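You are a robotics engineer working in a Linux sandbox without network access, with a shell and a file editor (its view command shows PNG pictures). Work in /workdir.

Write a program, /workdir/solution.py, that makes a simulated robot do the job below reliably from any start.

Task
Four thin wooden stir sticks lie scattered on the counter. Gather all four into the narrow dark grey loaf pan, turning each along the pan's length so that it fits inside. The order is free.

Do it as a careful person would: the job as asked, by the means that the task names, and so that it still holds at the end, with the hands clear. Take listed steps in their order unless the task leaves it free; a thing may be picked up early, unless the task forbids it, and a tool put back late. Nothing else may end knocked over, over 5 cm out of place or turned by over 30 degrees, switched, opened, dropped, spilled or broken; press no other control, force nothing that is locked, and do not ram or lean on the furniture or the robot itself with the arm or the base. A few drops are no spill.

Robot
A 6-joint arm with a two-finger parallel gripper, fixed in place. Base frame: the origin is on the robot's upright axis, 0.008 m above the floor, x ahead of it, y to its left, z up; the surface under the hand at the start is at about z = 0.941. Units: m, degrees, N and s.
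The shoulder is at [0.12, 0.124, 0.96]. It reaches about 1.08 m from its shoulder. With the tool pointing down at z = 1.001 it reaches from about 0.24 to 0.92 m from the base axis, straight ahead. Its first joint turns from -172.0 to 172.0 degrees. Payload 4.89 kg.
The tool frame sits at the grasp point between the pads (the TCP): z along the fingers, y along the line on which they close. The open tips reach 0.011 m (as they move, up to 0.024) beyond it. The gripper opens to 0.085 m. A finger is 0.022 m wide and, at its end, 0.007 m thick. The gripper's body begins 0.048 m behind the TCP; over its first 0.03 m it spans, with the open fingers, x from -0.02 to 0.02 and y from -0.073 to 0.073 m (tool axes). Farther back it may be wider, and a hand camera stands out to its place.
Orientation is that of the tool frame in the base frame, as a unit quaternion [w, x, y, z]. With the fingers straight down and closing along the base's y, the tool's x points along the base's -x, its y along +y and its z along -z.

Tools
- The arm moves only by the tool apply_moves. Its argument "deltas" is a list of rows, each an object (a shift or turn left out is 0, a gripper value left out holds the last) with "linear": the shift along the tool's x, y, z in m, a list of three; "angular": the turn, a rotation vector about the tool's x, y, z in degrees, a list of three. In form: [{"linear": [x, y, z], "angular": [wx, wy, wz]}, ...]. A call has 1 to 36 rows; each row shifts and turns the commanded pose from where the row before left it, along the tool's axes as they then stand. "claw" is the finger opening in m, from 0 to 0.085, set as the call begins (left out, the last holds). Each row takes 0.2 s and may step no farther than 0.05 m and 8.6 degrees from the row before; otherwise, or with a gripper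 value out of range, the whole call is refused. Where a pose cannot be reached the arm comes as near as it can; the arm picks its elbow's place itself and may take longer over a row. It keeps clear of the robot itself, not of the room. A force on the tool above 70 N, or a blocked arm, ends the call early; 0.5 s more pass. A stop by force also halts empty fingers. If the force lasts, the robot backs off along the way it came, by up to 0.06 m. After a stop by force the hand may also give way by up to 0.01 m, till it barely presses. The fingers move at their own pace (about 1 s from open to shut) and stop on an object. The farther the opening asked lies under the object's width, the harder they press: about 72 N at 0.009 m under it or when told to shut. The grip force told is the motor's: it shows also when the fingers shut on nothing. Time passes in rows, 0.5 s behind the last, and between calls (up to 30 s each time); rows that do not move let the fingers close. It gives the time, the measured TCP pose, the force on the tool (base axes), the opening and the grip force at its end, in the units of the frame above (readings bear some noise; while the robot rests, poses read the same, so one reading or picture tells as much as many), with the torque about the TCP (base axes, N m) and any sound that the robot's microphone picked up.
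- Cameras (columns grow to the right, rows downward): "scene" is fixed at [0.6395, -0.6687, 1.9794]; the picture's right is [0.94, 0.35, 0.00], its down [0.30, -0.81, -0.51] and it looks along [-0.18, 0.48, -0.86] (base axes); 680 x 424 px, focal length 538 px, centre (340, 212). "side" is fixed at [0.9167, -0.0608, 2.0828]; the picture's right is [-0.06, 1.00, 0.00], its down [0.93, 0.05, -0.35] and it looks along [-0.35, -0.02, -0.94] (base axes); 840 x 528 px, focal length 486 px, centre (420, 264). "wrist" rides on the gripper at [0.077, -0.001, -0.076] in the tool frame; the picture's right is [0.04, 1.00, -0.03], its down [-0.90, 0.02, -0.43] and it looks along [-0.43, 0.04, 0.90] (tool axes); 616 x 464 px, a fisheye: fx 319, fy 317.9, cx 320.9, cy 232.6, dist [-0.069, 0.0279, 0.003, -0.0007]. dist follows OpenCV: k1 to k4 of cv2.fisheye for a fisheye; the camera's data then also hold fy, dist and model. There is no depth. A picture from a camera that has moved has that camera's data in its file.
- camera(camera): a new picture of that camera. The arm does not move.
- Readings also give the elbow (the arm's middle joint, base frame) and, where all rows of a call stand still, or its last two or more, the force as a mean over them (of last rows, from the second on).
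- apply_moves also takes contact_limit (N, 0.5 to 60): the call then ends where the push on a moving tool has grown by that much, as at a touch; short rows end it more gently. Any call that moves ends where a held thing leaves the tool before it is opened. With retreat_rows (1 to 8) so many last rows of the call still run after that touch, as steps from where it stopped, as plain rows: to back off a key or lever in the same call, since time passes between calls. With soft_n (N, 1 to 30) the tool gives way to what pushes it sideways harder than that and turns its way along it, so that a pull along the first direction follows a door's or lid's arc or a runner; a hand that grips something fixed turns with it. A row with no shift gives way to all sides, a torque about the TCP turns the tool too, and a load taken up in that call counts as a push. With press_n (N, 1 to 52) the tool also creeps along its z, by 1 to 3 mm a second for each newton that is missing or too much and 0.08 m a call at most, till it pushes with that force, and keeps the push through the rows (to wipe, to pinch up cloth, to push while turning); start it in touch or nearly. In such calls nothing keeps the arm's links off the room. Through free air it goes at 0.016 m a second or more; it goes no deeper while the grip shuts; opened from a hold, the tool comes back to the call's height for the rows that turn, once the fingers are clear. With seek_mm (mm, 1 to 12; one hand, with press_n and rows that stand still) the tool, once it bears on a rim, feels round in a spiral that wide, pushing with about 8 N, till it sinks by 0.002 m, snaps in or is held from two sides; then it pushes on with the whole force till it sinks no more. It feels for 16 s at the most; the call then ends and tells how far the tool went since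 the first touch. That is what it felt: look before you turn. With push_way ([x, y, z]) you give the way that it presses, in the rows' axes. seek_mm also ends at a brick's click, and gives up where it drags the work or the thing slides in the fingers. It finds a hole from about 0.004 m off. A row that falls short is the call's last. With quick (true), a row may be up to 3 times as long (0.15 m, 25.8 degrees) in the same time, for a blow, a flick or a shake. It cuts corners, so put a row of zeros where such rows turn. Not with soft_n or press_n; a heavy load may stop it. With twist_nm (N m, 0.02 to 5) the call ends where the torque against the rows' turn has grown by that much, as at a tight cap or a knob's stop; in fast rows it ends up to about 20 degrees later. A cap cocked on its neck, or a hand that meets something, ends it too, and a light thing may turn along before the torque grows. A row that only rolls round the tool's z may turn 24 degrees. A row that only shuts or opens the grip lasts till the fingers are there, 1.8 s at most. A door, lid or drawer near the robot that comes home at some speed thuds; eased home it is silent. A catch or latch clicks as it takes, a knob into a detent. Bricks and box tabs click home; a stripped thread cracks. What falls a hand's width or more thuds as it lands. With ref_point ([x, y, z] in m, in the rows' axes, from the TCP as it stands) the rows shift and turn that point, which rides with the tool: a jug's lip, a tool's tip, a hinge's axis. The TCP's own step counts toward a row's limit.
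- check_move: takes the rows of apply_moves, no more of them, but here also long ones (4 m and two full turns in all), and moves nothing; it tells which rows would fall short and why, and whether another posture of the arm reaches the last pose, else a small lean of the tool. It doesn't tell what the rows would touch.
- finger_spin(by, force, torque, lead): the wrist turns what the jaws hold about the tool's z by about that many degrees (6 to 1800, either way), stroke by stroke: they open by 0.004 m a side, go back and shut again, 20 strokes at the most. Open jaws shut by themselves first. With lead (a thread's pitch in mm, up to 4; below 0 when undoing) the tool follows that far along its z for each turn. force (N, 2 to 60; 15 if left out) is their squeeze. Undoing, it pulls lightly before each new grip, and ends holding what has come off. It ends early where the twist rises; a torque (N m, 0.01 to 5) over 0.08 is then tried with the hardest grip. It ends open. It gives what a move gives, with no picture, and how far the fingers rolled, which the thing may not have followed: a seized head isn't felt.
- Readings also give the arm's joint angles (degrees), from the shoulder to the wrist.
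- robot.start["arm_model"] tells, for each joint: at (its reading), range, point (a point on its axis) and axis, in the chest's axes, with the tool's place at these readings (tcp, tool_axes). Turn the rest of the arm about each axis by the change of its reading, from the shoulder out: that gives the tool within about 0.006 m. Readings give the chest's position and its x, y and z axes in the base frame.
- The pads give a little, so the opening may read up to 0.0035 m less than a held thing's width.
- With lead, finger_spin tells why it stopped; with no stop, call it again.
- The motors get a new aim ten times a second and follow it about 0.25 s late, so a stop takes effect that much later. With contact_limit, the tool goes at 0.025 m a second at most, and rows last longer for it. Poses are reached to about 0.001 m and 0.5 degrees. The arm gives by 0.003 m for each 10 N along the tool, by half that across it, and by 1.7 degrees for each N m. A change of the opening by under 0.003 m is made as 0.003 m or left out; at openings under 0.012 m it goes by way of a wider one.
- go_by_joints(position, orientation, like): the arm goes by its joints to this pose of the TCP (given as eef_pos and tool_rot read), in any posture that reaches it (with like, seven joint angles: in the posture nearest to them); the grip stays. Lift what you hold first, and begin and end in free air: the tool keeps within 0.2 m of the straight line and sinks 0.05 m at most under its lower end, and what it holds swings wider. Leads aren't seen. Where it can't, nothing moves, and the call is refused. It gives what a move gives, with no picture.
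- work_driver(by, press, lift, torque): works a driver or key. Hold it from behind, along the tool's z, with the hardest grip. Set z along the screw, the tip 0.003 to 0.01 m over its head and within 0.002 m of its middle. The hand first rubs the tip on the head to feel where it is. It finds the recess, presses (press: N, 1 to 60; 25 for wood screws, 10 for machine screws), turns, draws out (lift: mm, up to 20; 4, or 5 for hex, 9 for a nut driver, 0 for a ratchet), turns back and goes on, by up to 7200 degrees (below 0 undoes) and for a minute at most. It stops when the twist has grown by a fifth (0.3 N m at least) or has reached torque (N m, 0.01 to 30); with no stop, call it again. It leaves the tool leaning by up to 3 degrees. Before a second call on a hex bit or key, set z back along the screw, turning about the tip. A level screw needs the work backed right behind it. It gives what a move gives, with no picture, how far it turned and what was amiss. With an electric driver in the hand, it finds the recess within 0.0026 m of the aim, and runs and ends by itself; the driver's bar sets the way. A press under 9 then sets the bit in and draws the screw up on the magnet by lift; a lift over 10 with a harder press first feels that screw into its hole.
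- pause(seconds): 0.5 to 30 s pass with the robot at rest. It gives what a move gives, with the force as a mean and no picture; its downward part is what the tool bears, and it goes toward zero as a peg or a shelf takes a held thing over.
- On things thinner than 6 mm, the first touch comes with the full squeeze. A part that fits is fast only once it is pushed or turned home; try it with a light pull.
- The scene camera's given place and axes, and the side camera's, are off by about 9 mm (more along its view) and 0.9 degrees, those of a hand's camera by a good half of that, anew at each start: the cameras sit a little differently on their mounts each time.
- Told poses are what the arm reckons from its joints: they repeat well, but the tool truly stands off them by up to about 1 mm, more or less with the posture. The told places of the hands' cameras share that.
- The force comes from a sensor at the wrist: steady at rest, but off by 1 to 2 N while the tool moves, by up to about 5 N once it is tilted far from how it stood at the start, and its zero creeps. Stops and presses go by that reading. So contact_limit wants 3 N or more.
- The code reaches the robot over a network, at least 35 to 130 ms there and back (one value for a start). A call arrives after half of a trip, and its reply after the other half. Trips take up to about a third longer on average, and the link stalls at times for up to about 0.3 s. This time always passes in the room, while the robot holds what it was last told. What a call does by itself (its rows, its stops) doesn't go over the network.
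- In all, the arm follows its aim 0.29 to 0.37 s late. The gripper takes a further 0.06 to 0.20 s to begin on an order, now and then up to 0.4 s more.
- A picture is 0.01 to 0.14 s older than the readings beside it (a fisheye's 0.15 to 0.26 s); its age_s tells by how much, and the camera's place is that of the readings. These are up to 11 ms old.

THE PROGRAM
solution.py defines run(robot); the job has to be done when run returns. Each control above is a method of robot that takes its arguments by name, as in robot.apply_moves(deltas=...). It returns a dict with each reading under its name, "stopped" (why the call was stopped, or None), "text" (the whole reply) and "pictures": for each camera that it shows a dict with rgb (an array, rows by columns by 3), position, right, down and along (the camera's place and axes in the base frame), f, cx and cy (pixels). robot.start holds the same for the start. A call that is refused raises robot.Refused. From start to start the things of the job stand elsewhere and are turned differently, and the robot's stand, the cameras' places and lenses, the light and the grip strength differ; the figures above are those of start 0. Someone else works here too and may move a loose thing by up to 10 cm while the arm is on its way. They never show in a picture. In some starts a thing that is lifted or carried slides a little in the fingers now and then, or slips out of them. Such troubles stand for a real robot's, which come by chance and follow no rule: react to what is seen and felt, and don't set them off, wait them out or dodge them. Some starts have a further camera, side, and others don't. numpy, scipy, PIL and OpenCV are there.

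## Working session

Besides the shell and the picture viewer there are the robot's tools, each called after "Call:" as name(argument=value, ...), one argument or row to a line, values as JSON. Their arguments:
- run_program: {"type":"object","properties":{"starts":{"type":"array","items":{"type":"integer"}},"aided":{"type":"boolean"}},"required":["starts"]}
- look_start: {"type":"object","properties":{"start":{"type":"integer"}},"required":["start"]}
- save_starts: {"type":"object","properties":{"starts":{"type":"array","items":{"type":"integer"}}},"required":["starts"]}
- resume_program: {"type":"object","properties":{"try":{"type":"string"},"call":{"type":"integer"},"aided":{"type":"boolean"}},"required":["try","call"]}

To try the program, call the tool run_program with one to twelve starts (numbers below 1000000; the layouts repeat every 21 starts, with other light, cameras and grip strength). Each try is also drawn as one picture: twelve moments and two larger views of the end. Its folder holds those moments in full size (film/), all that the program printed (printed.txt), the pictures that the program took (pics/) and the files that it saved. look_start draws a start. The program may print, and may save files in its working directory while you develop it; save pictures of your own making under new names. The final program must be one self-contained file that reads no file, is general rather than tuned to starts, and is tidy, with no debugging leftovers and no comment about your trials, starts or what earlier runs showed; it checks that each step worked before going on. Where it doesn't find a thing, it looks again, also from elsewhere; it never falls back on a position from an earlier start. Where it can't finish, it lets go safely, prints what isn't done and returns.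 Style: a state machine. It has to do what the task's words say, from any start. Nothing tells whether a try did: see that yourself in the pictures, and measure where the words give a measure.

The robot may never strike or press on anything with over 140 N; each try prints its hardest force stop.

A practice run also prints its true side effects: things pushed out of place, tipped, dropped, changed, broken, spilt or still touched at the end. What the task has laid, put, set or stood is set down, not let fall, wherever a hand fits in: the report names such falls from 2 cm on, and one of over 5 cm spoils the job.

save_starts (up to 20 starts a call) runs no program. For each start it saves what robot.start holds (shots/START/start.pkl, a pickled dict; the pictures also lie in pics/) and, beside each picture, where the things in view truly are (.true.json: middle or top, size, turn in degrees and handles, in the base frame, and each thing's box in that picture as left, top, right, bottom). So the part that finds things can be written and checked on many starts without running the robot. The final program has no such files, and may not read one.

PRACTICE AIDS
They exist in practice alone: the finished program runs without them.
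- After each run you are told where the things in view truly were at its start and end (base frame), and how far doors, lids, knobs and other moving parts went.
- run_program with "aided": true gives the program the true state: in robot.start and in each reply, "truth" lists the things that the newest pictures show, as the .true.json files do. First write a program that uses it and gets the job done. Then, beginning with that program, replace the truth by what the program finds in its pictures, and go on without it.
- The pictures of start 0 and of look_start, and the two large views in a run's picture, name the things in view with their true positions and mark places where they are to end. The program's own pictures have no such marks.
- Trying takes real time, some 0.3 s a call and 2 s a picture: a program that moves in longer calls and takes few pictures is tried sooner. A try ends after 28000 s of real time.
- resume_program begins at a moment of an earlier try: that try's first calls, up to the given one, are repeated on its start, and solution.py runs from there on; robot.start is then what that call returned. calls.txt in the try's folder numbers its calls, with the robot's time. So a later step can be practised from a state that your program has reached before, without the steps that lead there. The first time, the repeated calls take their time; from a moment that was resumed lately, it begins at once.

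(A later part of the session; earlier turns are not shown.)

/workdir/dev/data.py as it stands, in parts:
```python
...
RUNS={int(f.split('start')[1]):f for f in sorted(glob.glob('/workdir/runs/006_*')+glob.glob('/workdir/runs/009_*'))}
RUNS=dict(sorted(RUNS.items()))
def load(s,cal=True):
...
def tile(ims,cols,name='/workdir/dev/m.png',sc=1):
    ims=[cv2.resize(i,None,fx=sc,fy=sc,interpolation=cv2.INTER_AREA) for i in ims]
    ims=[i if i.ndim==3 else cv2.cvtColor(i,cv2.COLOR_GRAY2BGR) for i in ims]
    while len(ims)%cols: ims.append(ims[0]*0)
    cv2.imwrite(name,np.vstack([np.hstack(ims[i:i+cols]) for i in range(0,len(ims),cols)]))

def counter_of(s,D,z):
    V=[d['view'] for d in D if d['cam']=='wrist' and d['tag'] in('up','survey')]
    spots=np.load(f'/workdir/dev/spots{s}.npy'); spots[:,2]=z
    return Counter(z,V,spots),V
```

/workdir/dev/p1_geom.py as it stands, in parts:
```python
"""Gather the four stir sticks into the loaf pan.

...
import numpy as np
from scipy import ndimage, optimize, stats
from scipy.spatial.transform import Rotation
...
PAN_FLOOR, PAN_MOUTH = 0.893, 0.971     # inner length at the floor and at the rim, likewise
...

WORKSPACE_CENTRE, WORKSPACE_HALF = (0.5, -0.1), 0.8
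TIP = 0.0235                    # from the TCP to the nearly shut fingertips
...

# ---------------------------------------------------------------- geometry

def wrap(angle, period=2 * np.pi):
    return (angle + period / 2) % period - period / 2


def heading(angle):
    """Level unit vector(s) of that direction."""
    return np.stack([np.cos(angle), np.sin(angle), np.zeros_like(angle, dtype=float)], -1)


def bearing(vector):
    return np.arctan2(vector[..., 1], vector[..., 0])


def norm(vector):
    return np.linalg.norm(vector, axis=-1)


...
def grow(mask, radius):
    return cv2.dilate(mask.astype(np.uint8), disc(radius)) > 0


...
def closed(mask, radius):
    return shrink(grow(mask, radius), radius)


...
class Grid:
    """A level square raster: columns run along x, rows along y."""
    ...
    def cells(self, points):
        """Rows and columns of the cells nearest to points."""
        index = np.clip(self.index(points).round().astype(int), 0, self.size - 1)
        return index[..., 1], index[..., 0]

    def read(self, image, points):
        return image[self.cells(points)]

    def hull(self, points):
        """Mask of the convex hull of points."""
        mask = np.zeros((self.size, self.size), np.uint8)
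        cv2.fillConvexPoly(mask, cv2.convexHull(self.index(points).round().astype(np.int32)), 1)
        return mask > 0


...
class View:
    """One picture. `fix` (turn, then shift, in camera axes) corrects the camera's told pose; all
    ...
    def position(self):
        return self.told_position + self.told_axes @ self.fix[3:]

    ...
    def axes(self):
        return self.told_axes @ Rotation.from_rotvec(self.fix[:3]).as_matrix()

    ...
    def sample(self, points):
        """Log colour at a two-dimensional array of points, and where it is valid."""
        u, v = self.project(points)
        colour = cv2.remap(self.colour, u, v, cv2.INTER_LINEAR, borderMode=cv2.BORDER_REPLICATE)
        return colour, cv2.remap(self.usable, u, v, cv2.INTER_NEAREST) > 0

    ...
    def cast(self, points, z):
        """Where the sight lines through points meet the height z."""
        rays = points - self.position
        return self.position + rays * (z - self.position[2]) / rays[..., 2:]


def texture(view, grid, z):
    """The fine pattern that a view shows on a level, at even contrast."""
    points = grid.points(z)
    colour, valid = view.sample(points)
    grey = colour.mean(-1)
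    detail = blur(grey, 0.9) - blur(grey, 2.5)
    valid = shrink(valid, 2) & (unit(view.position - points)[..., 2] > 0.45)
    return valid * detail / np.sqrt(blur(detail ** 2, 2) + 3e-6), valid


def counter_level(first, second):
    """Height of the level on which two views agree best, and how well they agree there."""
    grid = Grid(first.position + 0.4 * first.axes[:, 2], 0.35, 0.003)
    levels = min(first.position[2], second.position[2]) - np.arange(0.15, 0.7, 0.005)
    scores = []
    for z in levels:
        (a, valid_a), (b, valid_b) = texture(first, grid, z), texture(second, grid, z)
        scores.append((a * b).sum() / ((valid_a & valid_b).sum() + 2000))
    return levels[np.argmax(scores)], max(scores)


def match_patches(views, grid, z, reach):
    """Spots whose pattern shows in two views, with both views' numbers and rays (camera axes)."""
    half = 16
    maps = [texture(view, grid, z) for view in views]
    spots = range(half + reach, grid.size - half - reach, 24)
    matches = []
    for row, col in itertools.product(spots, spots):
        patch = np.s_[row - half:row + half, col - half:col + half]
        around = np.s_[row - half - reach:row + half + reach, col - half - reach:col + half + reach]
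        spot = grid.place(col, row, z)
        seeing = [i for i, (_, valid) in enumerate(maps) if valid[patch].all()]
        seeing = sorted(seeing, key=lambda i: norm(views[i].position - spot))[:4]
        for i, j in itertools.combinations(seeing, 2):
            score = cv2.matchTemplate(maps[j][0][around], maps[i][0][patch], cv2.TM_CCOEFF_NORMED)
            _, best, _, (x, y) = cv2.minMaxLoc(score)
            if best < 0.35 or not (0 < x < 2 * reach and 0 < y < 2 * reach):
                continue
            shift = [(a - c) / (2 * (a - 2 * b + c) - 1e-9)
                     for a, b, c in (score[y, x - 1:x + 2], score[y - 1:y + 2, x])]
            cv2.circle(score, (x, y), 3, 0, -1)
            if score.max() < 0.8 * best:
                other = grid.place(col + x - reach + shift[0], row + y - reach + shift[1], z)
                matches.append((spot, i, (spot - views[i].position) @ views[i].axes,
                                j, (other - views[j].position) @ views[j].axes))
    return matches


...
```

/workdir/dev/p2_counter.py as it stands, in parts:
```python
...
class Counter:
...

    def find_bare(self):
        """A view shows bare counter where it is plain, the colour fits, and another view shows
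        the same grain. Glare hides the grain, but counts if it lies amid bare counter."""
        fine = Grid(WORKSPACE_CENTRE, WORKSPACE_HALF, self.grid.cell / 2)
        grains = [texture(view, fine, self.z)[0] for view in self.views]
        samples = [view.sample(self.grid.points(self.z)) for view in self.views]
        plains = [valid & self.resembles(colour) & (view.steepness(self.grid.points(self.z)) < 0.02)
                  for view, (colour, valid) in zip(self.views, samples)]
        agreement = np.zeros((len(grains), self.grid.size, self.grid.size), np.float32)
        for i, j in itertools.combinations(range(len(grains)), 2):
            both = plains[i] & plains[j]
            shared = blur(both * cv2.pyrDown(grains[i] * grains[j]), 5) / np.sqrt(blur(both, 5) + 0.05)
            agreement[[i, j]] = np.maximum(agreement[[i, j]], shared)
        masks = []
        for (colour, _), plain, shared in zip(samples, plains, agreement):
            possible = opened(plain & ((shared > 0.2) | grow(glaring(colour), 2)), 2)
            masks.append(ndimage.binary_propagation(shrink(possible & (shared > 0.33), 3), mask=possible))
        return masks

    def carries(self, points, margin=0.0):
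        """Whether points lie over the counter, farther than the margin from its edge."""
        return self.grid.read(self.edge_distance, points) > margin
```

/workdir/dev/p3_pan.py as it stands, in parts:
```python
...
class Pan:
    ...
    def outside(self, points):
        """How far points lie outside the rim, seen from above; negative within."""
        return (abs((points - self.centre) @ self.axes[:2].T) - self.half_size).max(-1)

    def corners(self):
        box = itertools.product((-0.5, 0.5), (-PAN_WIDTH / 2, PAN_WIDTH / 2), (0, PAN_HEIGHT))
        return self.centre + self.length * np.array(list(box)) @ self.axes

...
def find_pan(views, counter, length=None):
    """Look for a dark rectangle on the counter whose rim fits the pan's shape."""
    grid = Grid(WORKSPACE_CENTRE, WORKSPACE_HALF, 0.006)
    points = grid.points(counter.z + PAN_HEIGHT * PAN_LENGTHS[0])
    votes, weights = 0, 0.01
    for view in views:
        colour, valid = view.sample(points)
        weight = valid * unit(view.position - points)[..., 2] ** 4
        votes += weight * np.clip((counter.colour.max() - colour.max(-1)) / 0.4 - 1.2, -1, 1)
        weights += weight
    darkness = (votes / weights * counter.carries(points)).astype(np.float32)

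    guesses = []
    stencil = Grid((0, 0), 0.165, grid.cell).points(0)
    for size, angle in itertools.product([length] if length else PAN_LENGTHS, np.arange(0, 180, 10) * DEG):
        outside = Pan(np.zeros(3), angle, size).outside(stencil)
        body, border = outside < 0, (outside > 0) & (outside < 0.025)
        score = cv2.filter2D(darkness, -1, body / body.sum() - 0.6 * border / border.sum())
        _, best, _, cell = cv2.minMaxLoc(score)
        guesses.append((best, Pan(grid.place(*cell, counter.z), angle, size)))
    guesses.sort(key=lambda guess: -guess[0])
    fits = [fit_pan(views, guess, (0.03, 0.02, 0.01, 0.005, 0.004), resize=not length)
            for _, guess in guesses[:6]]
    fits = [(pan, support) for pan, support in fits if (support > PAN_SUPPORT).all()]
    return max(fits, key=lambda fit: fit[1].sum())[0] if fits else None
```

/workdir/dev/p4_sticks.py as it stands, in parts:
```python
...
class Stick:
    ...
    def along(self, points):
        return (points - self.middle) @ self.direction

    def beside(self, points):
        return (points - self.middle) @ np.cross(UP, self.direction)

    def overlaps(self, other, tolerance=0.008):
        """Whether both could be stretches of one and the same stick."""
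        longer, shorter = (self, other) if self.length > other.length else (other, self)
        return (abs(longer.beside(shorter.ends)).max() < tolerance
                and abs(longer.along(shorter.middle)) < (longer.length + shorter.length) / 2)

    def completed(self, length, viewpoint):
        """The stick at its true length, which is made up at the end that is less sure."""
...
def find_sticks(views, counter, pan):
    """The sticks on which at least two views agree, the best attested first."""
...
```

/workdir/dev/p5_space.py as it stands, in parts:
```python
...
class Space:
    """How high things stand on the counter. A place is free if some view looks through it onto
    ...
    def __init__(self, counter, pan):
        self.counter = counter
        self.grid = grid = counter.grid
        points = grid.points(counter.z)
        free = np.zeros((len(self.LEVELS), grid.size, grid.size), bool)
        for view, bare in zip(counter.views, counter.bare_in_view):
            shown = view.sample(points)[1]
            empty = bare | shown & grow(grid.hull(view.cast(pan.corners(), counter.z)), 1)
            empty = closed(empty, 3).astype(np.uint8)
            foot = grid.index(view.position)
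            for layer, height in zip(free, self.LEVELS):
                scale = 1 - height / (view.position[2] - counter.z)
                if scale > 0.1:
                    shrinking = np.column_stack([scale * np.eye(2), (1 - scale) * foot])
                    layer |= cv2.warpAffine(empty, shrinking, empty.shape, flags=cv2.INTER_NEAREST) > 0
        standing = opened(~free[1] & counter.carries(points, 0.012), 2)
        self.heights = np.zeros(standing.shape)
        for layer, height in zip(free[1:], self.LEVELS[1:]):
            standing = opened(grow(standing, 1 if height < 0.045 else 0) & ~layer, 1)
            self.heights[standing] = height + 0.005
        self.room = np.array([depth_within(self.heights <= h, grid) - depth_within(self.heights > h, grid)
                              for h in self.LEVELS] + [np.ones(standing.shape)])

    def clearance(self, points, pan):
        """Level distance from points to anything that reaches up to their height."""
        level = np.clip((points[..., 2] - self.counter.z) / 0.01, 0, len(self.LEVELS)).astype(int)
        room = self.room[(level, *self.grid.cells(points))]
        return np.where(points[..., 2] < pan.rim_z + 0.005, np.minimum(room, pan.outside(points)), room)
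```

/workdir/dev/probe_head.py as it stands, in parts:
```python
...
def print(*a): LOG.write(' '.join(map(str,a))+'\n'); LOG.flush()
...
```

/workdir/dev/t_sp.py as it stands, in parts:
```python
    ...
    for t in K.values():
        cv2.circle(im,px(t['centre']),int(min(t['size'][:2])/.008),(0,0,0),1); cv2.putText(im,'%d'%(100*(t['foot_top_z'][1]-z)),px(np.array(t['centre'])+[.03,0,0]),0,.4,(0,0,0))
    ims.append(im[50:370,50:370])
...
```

```bash
cd /workdir/dev; python - <<'E'
s=open('p1_geom.py').read()
a=s.index("WORKSPACE_CENTRE"); b=s.index("# ---------------------------------------------------------------- geometry")
s=s[:a]+'''WORKSPACE_CENTRE, WORKSPACE_HALF = (0.4, 0.0), 0.9
TRAVEL_HEIGHT = 0.35            # fingertips over the counter, above what stands on it
LOOK_HEIGHT = 0.16              # from here the hand camera sees a whole stick
HOVER_HEIGHT = 0.04
OVER_RIM = 0.018                # a carried stick passes the pan's rim by this
OPEN, STRADDLE = 0.03, 0.02     # finger openings for looking and for going down around a stick

SHOULDER = np.array([0.06, 0.0, 0.96])      # where the first two joints' axes meet
UPPER_ARM, FOREARM, FULL_STRETCH = 0.425, 0.392, 0.81
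WRIST_SIDE, WRIST_BACK, WRIST_UP = 0.134, 0.1, 0.2655     # forearm's end from the fingertips
TIP = 0.0235                    # from the TCP to the nearly shut fingertips
# The hand as upright cylinders: ahead, sideways, underside over the fingertips, radius.
HAND = np.array([(0, side * y, z, radius) for side in (-1, 1)
                 for y, z, radius in ((0.006, 0, 0.012), (0.016, 0.025, 0.014), (0.024, 0.045, 0.02),
                                      (0.043, 0.072, 0.022))]
                + [(0, 0, 0.08, 0.045), (-0.04, 0, 0.085, 0.022), (0.055, 0, 0.085, 0.027),
                   (0.088, 0, 0.085, 0.027)])

UP = np.array([0.0, 0.0, 1.0])
DEG = np.pi / 180
MAX_TWIST = 160 * DEG           # of the last joint


'''+s[b:]
a=s.index("def counter_level"); b=s.index("def match_patches")
s=s[:a]+'''def counter_level(views):
    """Height of the level on which neighbouring views agree best."""
    grid = Grid(np.mean([view.position + 0.4 * view.axes[:, 2] for view in views], 0), 0.35, 0.003)
    levels = min(view.position[2] for view in views) - np.arange(0.25, 0.75, 0.006)
    scores = []
    for z in levels:
        pairs = itertools.pairwise(texture(view, grid, z) for view in views)
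        scores.append(sum((a * b).sum() / ((in_a & in_b).sum() + 2000) for (a, in_a), (b, in_b) in pairs))
    return levels[np.argmax(scores - ndimage.uniform_filter1d(scores, 15))]


'''+s[b:]
s=s.replace("from scipy import ndimage, optimize, stats","from scipy import ndimage, optimize")
open('p1_geom.py','w').write(s)

s=open('p5_space.py').read()
s=s.replace('''            shown = view.sample(points)[1]
            empty = bare | shown & grow(grid.hull(view.cast(pan.corners(), counter.z)), 1)
            empty = closed(empty, 3).astype(np.uint8)
''','''            colour, valid = view.sample(points)
            dark = valid & (counter.darkness(colour) > 0) & grid.hull(view.cast(pan.corners(), counter.z))
            empty = closed(bare | ndimage.binary_fill_holes(dark), 4).astype(np.uint8)
''').replace("counter.carries(points, 0.012), 2)","counter.carries(points, 0.012) & (pan.outside(points) > 0.01), 2)")
open('p5_space.py','w').write(s)
s=open('p2_counter.py').read()
s=s.replace('''    def find_bare''','''    def darkness(self, colour):
        """From -1 for the counter's brightness to 1 for colours that are far darker."""
        return np.clip((self.colour.max() - colour.max(-1)) / 0.4 - 1.2, -1, 1)

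    def find_bare''')
open('p2_counter.py','w').write(s)
s=open('p3_pan.py').read()
s=s.replace("np.clip((counter.colour.max() - colour.max(-1)) / 0.4 - 1.2, -1, 1)","counter.darkness(colour)")
open('p3_pan.py','w').write(s)
E
cat > p6_arm.py <<'E'
# ---------------------------------------------------------------- the arm
# A pose is x, y, z of the fingertips and the yaw of the hand's camera side. The fingers point
# down, and lean outward only as far as the arm's reach demands.

def arm_bearing(points):
    """Direction of the arm's plane when the hand is at these points."""
    offset = points[..., :2] - SHOULDER[:2]
    return bearing(offset) - np.arcsin(WRIST_SIDE / np.maximum(norm(offset), 0.2))


def pose_at(points, z, yaw):
    neutral = arm_bearing(points) + np.pi
    return np.stack(np.broadcast_arrays(points[..., 0], points[..., 1], z, neutral + wrap(yaw - neutral)), -1)


def raised(poses, z):
    poses = np.array(poses)
    poses[..., 2] = z
    return poses


def twist(poses):
    return poses[..., 3] - arm_bearing(poses) - np.pi


def wrist(poses, lean=0.0):
    """How far the forearm's end is out from the shoulder, and above it."""
    offset = poses[..., :3] - SHOULDER
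    out = (offset * heading(arm_bearing(poses))).sum(-1)
    return (out - WRIST_UP * np.sin(lean) - WRIST_BACK * np.cos(lean),
            offset[..., 2] + WRIST_UP * np.cos(lean) - WRIST_BACK * np.sin(lean))


def lean(poses):
    leans = np.arange(0, 50, 0.25) * DEG
    too_far = np.hypot(*wrist(poses[..., None, :], leans[:-1])) > FULL_STRETCH
    return leans[too_far.sum(-1)]


def tool_turns(poses):
    across = heading(arm_bearing(poses) - np.pi / 2)
    return (Rotation.from_rotvec(lean(poses)[:, None] * across) * Rotation.from_rotvec(poses[:, 3:] * UP)
            * Rotation.from_rotvec([np.pi, 0, 0]))


def body(poses):
    """Hand and arm as upright cylinders: the middles of their undersides, and their radii."""
    tip, yaw = poses[..., None, :3], poses[..., None, 3]
    hand = tip + HAND[:, :1] * heading(yaw) + HAND[:, 1:2] * heading(yaw + np.pi / 2) + HAND[:, 2:3] * UP
    out, up = wrist(poses)
    span = np.clip(np.hypot(out, up), 0.1, FULL_STRETCH)
    slope = np.arctan2(up, out) + np.arccos((span ** 2 + UPPER_ARM ** 2 - FOREARM ** 2) / (2 * span * UPPER_ARM))
    ahead = heading(arm_bearing(poses))
    aside = WRIST_SIDE * np.cross(UP, ahead)
    elbow = UPPER_ARM * (np.cos(slope)[..., None] * ahead + np.sin(slope)[..., None] * UP)
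    end = out[..., None] * ahead + up[..., None] * UP
    links = ([share * elbow + aside for share in (0.6, 0.8, 1)] + list(np.linspace(elbow, end, 5))
             + [end + aside, end + aside + WRIST_BACK * ahead])
    arm = SHOULDER + np.stack(links, -2) - 0.065 * UP
    return np.concatenate([hand, arm], -2), np.r_[HAND[:, 3], [0.055] * len(links)]


class Arm:
    """Moves the robot from pose to pose and keeps its latest readings."""

    def __init__(self, robot):
        self.robot = robot
        self.reading = robot.start
        self.camera_fix = np.zeros(6)

    @property
    def turn(self):
        return Rotation.from_quat(np.roll(self.reading["tool_rot"], -1))

    @property
    def pose(self):
        ahead, _, down = self.turn.as_matrix().T
        level = ahead + ahead[2] * (down - UP) / (1 - down[2])
        tip = self.reading["eef_pos"] + TIP * down
        return pose_at(tip, tip[2], bearing(level))

    @property
    def holding(self):
        lost = "left the tool" in (self.reading["stopped"] or "")
        return not lost and self.reading["grasp_force"] > 2 and 0.002 < self.reading["gripper_width"] < 0.009

    def send(self, rows, **options):
        self.reading = self.robot.apply_moves(deltas=rows, **options)
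        return not self.reading["stopped"]

    def go(self, *poses, step=0.04, **options):
        """Go straight from pose to pose. Returns whether nothing stopped the arm."""
        places, turns = [np.array(self.reading["eef_pos"])], [self.turn]
        for start, goal in itertools.pairwise((self.pose, *poses)):
            way = np.linspace(start, goal, 400)
            turn = tool_turns(way)
            place = way[:, :3] - TIP * turn.apply(UP)
            effort = np.cumsum(np.maximum(norm(np.diff(place, axis=0)) / step,
                                          (turn[:-1].inv() * turn[1:]).magnitude() / (7 * DEG)))
            marks = np.linspace(0, effort[-1], int(effort[-1]) + 2)[1:]
            for index in np.searchsorted(effort, marks, side="right"):
                places.append(place[index])
                turns.append(turn[index])
        rows = [{"linear": turns[i].inv().apply(places[i + 1] - places[i]).tolist(),
                 "angular": (turns[i].inv() * turns[i + 1]).as_rotvec(degrees=True).tolist()}
                for i in range(len(places) - 1)]
        rows += [{"linear": [0, 0, 0]}] * 2
        return all(self.send(rows[i:i + 36], **options) for i in range(0, len(rows), 36))

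    def fingers(self, opening, press=0.0):
        """Set the opening while the hand advances along the fingers by `press`."""
        self.send([{"linear": [0, 0, press]}], claw=float(opening))

    def look(self):
        picture = self.robot.camera(camera="wrist")["pictures"]["wrist"]
        tool = (np.array(self.reading["eef_pos"]), self.turn.as_matrix(), self.reading["gripper_width"])
        return View(picture, self.camera_fix, tool)


E
cat > p7_plan.py <<'E'
# ---------------------------------------------------------------- planning

def squeeze(gaps, margin):
    """Cost of gaps: 0 from the margin on, 1 at a touch and 4 at most."""
    return np.clip(1 - gaps / margin, 0, 2) ** 2


@dataclass
class Grasp:
    pose: np.ndarray
    reach: float                # of the stick, ahead of the fingers
    cost: float


@dataclass
class Planner:
    """Chooses grasps and ways by what they cost in nearness to things, reach and risk."""
    space: Space
    pan: Pan
    stick_length: float

    @property
    def slant(self):
        """Angle to the pan's length at which a stick goes down to its floor, within reason."""
        return np.clip(np.arccos(min(0.97 * PAN_FLOOR * self.pan.length / self.stick_length, 1)), 5 * DEG, 15 * DEG)

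    def centred(self, reach):
        """Whether a hand that holds a stick like this fits into the pan with it."""
        return abs(reach - self.stick_length / 2) < min(0.047, 0.0095 / np.sin(self.slant))

    def crowding(self, poses):
        middles, radii = body(poses)
        near_things = squeeze(self.space.clearance(middles, self.pan) - radii, 0.025).sum(-1)
        near_base = squeeze(norm(poses[..., :2] - SHOULDER[:2]) - 0.25, 0.03)
        return near_things + near_base + 100 * (abs(twist(poses)) > MAX_TWIST)

    def shadow(self, poses, reach):
        """Points on the counter under a held stick."""
        ahead = reach - np.linspace(0, self.stick_length, 7)[:, None]
        return raised(poses[..., None, :3], self.space.counter.z) + ahead * heading(poses[..., None, 3])

    def grasp(self, stick, others):
        offsets, sides = (a.ravel() for a in np.meshgrid(np.linspace(-0.42, 0.42, 35) * stick.length, (-1, 1)))
        ahead = sides[:, None] * stick.direction
        points = stick.middle + offsets[:, None] * ahead
        poses = pose_at(points, self.space.counter.z, bearing(ahead))
        reaches = stick.length / 2 - offsets
        costs = (self.crowding(poses) + 3 * lean(poses) / DEG + 4 * ~self.centred(reaches)
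                 + 20 * ~self.space.counter.carries(points, 0.01) + ((offsets - 0.01) / 0.1) ** 2
                 + (twist(poses) / 12) ** 2 + 5 * sum(other.distance(points) < 0.026 for other in others))
        best = costs.argmin()
        return Grasp(poses[best], reaches[best], costs[best])

    def slide(self, pose, reach):
        """Where to slide a gripped stick so that nothing overhangs it and its middle can be gripped."""
        shifts = np.concatenate([[np.zeros(3)]] + [length * heading(np.arange(0, 360, 15) * DEG)
                                                   for length in np.arange(0.01, 0.125, 0.01)])
        goals = pose + np.pad(shifts, ((0, 0), (0, 1)))
        ways = np.linspace(pose, goals, 6, axis=1)
        points = self.shadow(ways, reach)
        hemmed = squeeze(self.space.clearance(points, self.pan), 0.02).sum(-1) + self.crowding(ways)
        costs = (hemmed.mean(-1) + hemmed[:, -1] + 8 * norm(shifts) + 3 * lean(goals) / DEG
                 + 20 * ~self.space.counter.carries(points[:, -1, 3], 0.04))
        if not self.centred(reach):
            middles = points[:, -1, 3] + 0.01 * heading(arm_bearing(goals))
            regrips = pose_at(middles[:, None], pose[2], pose[3] + np.array([0, np.pi]))
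            costs += 2 * (self.crowding(regrips) + 3 * lean(regrips) / DEG).min(-1)
        return goals[costs.argmin()]

    def over_pan(self, reach, number):
        """The two poses that hold a stick over the pan's middle; sticks cross in turn."""
        yaws = self.pan.angle + self.slant * (-1) ** number + np.array([0, np.pi])
        points = self.pan.centre + (self.stick_length / 2 - reach) * heading(yaws)
        return pose_at(points, self.pan.rim_z + OVER_RIM, yaws)

    def carry(self, start, reach, number):
        """Poses that take a held stick to the pan: low, and over bare counter where possible."""
        routes = []
        for goal in self.over_pan(reach, number):
            middle = (start + goal) / 2
            stops = np.vstack([Grid(middle, 0.22, 0.04).points(0).reshape(-1, 3), start[:3]])
            turnings = list(itertools.combinations_with_replacement((start[3], middle[3], goal[3]), 2))
            routes += [[start, [*stop, before], [*stop, after], goal] for stop in stops for before, after in turnings]
        routes = np.array(routes)
        ways = np.linspace(routes[:, :-1], routes[:, 1:], 14, axis=2)
        legs = np.diff(routes, axis=1)
        lengths = np.hypot(norm(legs[..., :2]), 0.2 * legs[..., 3])
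        points = self.shadow(ways, reach)
        exposed = ((self.space.clearance(points, self.pan) < 0.02).mean(-1)
                   + 4 * ~self.space.counter.carries(points[..., 3, :], 0.03))
        options = []
        for z in np.linspace(self.pan.rim_z + OVER_RIM, self.space.counter.z + TRAVEL_HEIGHT, 5):
            gaps = self.space.clearance(raised(points, z - 0.01), self.pan)
            hemmed = self.crowding(raised(ways, z)) + squeeze(gaps, 0.025).sum(-1)
            costs = ((lengths * (1 + 3 * exposed + 5 * hemmed).mean(-1)).sum(-1) + 2 * hemmed.max((1, 2))
                     + self.crowding(raised(routes[:, -1], self.pan.rim_z + OVER_RIM)) + self.inside(routes[:, -1])
                     + 12 * (z - self.pan.rim_z))
            options.append((costs.min(), [*raised(routes[costs.argmin()], z), routes[costs.argmin(), -1]]))
        return min(options, key=lambda option: option[0])[1]

    def inside(self, poses):
        """Cost of going down from these poses to the pan's floor."""
        poses = raised(poses, self.space.counter.z)
        middles, radii = body(poses)
        return 4 * squeeze(self.space.clearance(middles) - radii, 0.025).sum(-1) + lean(poses) / DEG

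    def lowest_clear(self, start, goal, z):
        """The lowest height from z on at which the empty hand passes freely between two poses."""
        top = self.space.counter.z + TRAVEL_HEIGHT
        way = np.linspace(start, goal, 40)
        return next((h for h in np.arange(z, top, 0.03) if self.crowding(raised(way, h - 0.04)).max() < 0.05), top)


E
python - <<'E'
s=open('p5_space.py').read()
a=s.index("    def clearance")
s=s[:a]+'''    def clearance(self, points, pan=None):
        """Level distance from points to anything that reaches up to their height."""
        level = np.clip((points[..., 2] - self.counter.z) / 0.01, 0, len(self.LEVELS)).astype(int)
        room = self.room[(level, *self.grid.cells(points))]
        if pan is None:
            return room
        return np.where(points[..., 2] < pan.rim_z + 0.005, np.minimum(room, pan.outside(points)), room)


'''
open('p5_space.py','w').write(s)
s=open('p4_sticks.py').read()
s=s.replace('''    def overlaps(''','''    def distance(self, points):
        return np.hypot(np.maximum(abs(self.along(points)) - self.length / 2, 0), self.beside(points))

    def overlaps(''')
open('p4_sticks.py','w').write(s)
E
cat > t_plan.py <<'E'
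from t_st import *
ims=[]
for s in (list(map(int,sys.argv[1:])) or RUNS):
    D,z=load(s); C,V=counter_of(s,D,z); P=find_pan(V,C); S=Space(C,P)
    im=cv2.applyColorMap((S.heights/.33*255).astype(np.uint8),cv2.COLORMAP_JET); im[S.heights==0]=200; im[(C.edge_distance==0)&(S.heights==0)]=90
    im=cv2.resize(im,None,fx=2,fy=2)
    px=lambda p:tuple((2*C.grid.index(p)).round().astype(int).tolist())
    cv2.polylines(im,[cv2.convexHull(np.array([px(c) for c in P.corners()]))],True,(0,0,0),2)
    K={t['name']:t for d in D if d['tag'] in('survey',) for t in d['truth'] if 'size' in t and t['name'] not in('stir stick','loaf pan')}
    def gap(poses):
        m,r=body(poses); return min([.1]+[(norm((m-t['centre'])[...,:2])-r-min(t['size'][:2])/2+9*(m[...,2]>t['foot_top_z'][1])).min() for t in K.values()])*1e3
    X=find_sticks(V,C,P); L=np.median([x.length for x in X if x.free.all()]); pl=Planner(S,P,L); o=[]
    for k,x in enumerate(X):
        x=x.completed(L,P.centre); cv2.line(im,px(x.ends[0]),px(x.ends[1]),(0,80,160),3)
        g=pl.grasp(x,X[:k]+X[k+1:]); sl=pl.slide(g.pose,g.reach); t0=time.time(); R=pl.carry(sl,g.reach,k); t1=time.time()-t0
        cv2.line(im,px(g.pose),px(sl),(0,0,255),2)
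        for a,b in zip(R,R[1:]): cv2.line(im,px(a),px(b),(0,130,0),1)
        for a in [g.pose]+R[1:]: cv2.arrowedLine(im,px(a),px(a[:3]+.05*heading(a[3])),(255,0,255),1)
        o.append('[off%.0f c%.1f gap%.0f sl%.0f h%.0f cg%.0f]'%((L/2-g.reach)*1e3,g.cost,gap(g.pose),norm(sl-g.pose)*1e3,(R[0][2]-z)*100,gap(np.linspace(R[:-1],R[1:],20))))
    print(s,*o,'%.1fs'%t1)
    ims.append(im[120:720,250:850])
tile(ims,4,sc=.64)
E
python t_plan.py
```

```text
0 [off9 c0.0 gap27 sl0 h9 cg27] [off0 c2.6 gap1 sl50 h9 cg37] [off9 c0.0 gap56 sl60 h9 cg100] [off19 c0.0 gap62 sl0 h9 cg100] 1.1s
1 [off9 c0.0 gap86 sl90 h8 cg100] [off9 c0.0 gap100 sl0 h8 cg100] [off33 c1.3 gap64 sl120 h8 cg100] [off33 c0.2 gap49 sl60 h8 cg99] 1.1s
2 [off4 c0.1 gap66 sl120 h8 cg100] [off9 c0.0 gap48 sl60 h8 cg100] [off9 c0.0 gap53 sl20 h8 cg100] [off9 c0.0 gap86 sl0 h8 cg100] 1.2s
3 [off11 c0.0 gap97 sl110 h9 cg100] [off11 c0.0 gap63 sl0 h9 cg100] [off11 c0.0 gap100 sl0 h9 cg100] [off32 c0.3 gap29 sl20 h9 cg88] 1.1s
4 [off11 c0.0 gap100 sl120 h9 cg100] [off11 c0.0 gap64 sl120 h9 cg100] [off11 c0.0 gap100 sl0 h9 cg100] [off32 c0.2 gap55 sl40 h9 cg82] 1.2s
5 [off15 c0.0 gap100 sl120 h9 cg77] [off-41 c0.8 gap32 sl20 h22 cg100] [off10 c0.0 gap100 sl0 h9 cg100] [off41 c3.0 gap17 sl120 h22 cg100] 1.2s
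6 [off29 c0.0 gap76 sl120 h8 cg100] [off8 c0.0 gap100 sl0 h8 cg100] [off17 c0.0 gap47 sl40 h8 cg100] [off8 c0.1 gap40 sl20 h8 cg78] 1.2s
8 [off9 c0.0 gap100 sl80 h8 cg100] [off9 c0.0 gap93 sl0 h8 cg100] [off4 c0.0 gap33 sl0 h8 cg89] [off40 c0.1 gap54 sl120 h8 cg100] 1.1s
9 [off10 c0.0 gap84 sl120 h8 cg100] [off10 c0.0 gap100 sl0 h8 cg100] [off10 c0.0 gap100 sl0 h8 cg100] [off34 c0.1 gap41 sl10 h8 cg94] 1.1s
10 [off10 c0.0 gap88 sl120 h8 cg100] [off10 c0.0 gap87 sl0 h8 cg100] [off10 c0.0 gap81 sl0 h8 cg100] [off10 c0.0 gap42 sl0 h8 cg79] 1.1s
12 [off10 c0.0 gap96 sl90 h8 cg100] [off10 c0.0 gap87 sl0 h8 cg100] [off5 c0.0 gap34 sl0 h8 cg81] [off-29 c0.2 gap49 sl70 h8 cg79] 1.1s
13 [off14 c0.0 gap100 sl0 h9 cg100] [off37 c0.1 gap100 sl120 h9 cg100] [off19 c0.0 gap79 sl60 h9 cg100] [off42 c7.9 gap35 sl60 h9 cg100] 1.1s
14 [off8 c0.0 gap95 sl0 h8 cg100] [off47 c0.2 gap55 sl30 h8 cg100] [off13 c0.3 gap42 sl50 h8 cg100] [off-25 c0.2 gap23 sl0 h8 cg48] 1.1s
16 [off43 c3.0 gap68 sl120 h9 cg100] [off9 c0.0 gap100 sl0 h9 cg100] [off9 c0.0 gap65 sl0 h9 cg100] [off9 c0.0 gap100 sl0 h9 cg100] 1.1s
17 [off10 c0.0 gap70 sl0 h22 cg100] [off10 c0.0 gap100 sl0 h22 cg100] [off39 c0.6 gap36 sl20 h9 cg99] [off10 c3.9 gap84 sl120 h9 cg100] 1.1s
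19 [off10 c0.0 gap59 sl70 h8 cg100] [off10 c0.0 gap88 sl110 h8 cg100] [off10 c0.0 gap96 sl0 h8 cg100] [off29 c0.1 gap34 sl10 h8 cg82] 1.1s
```

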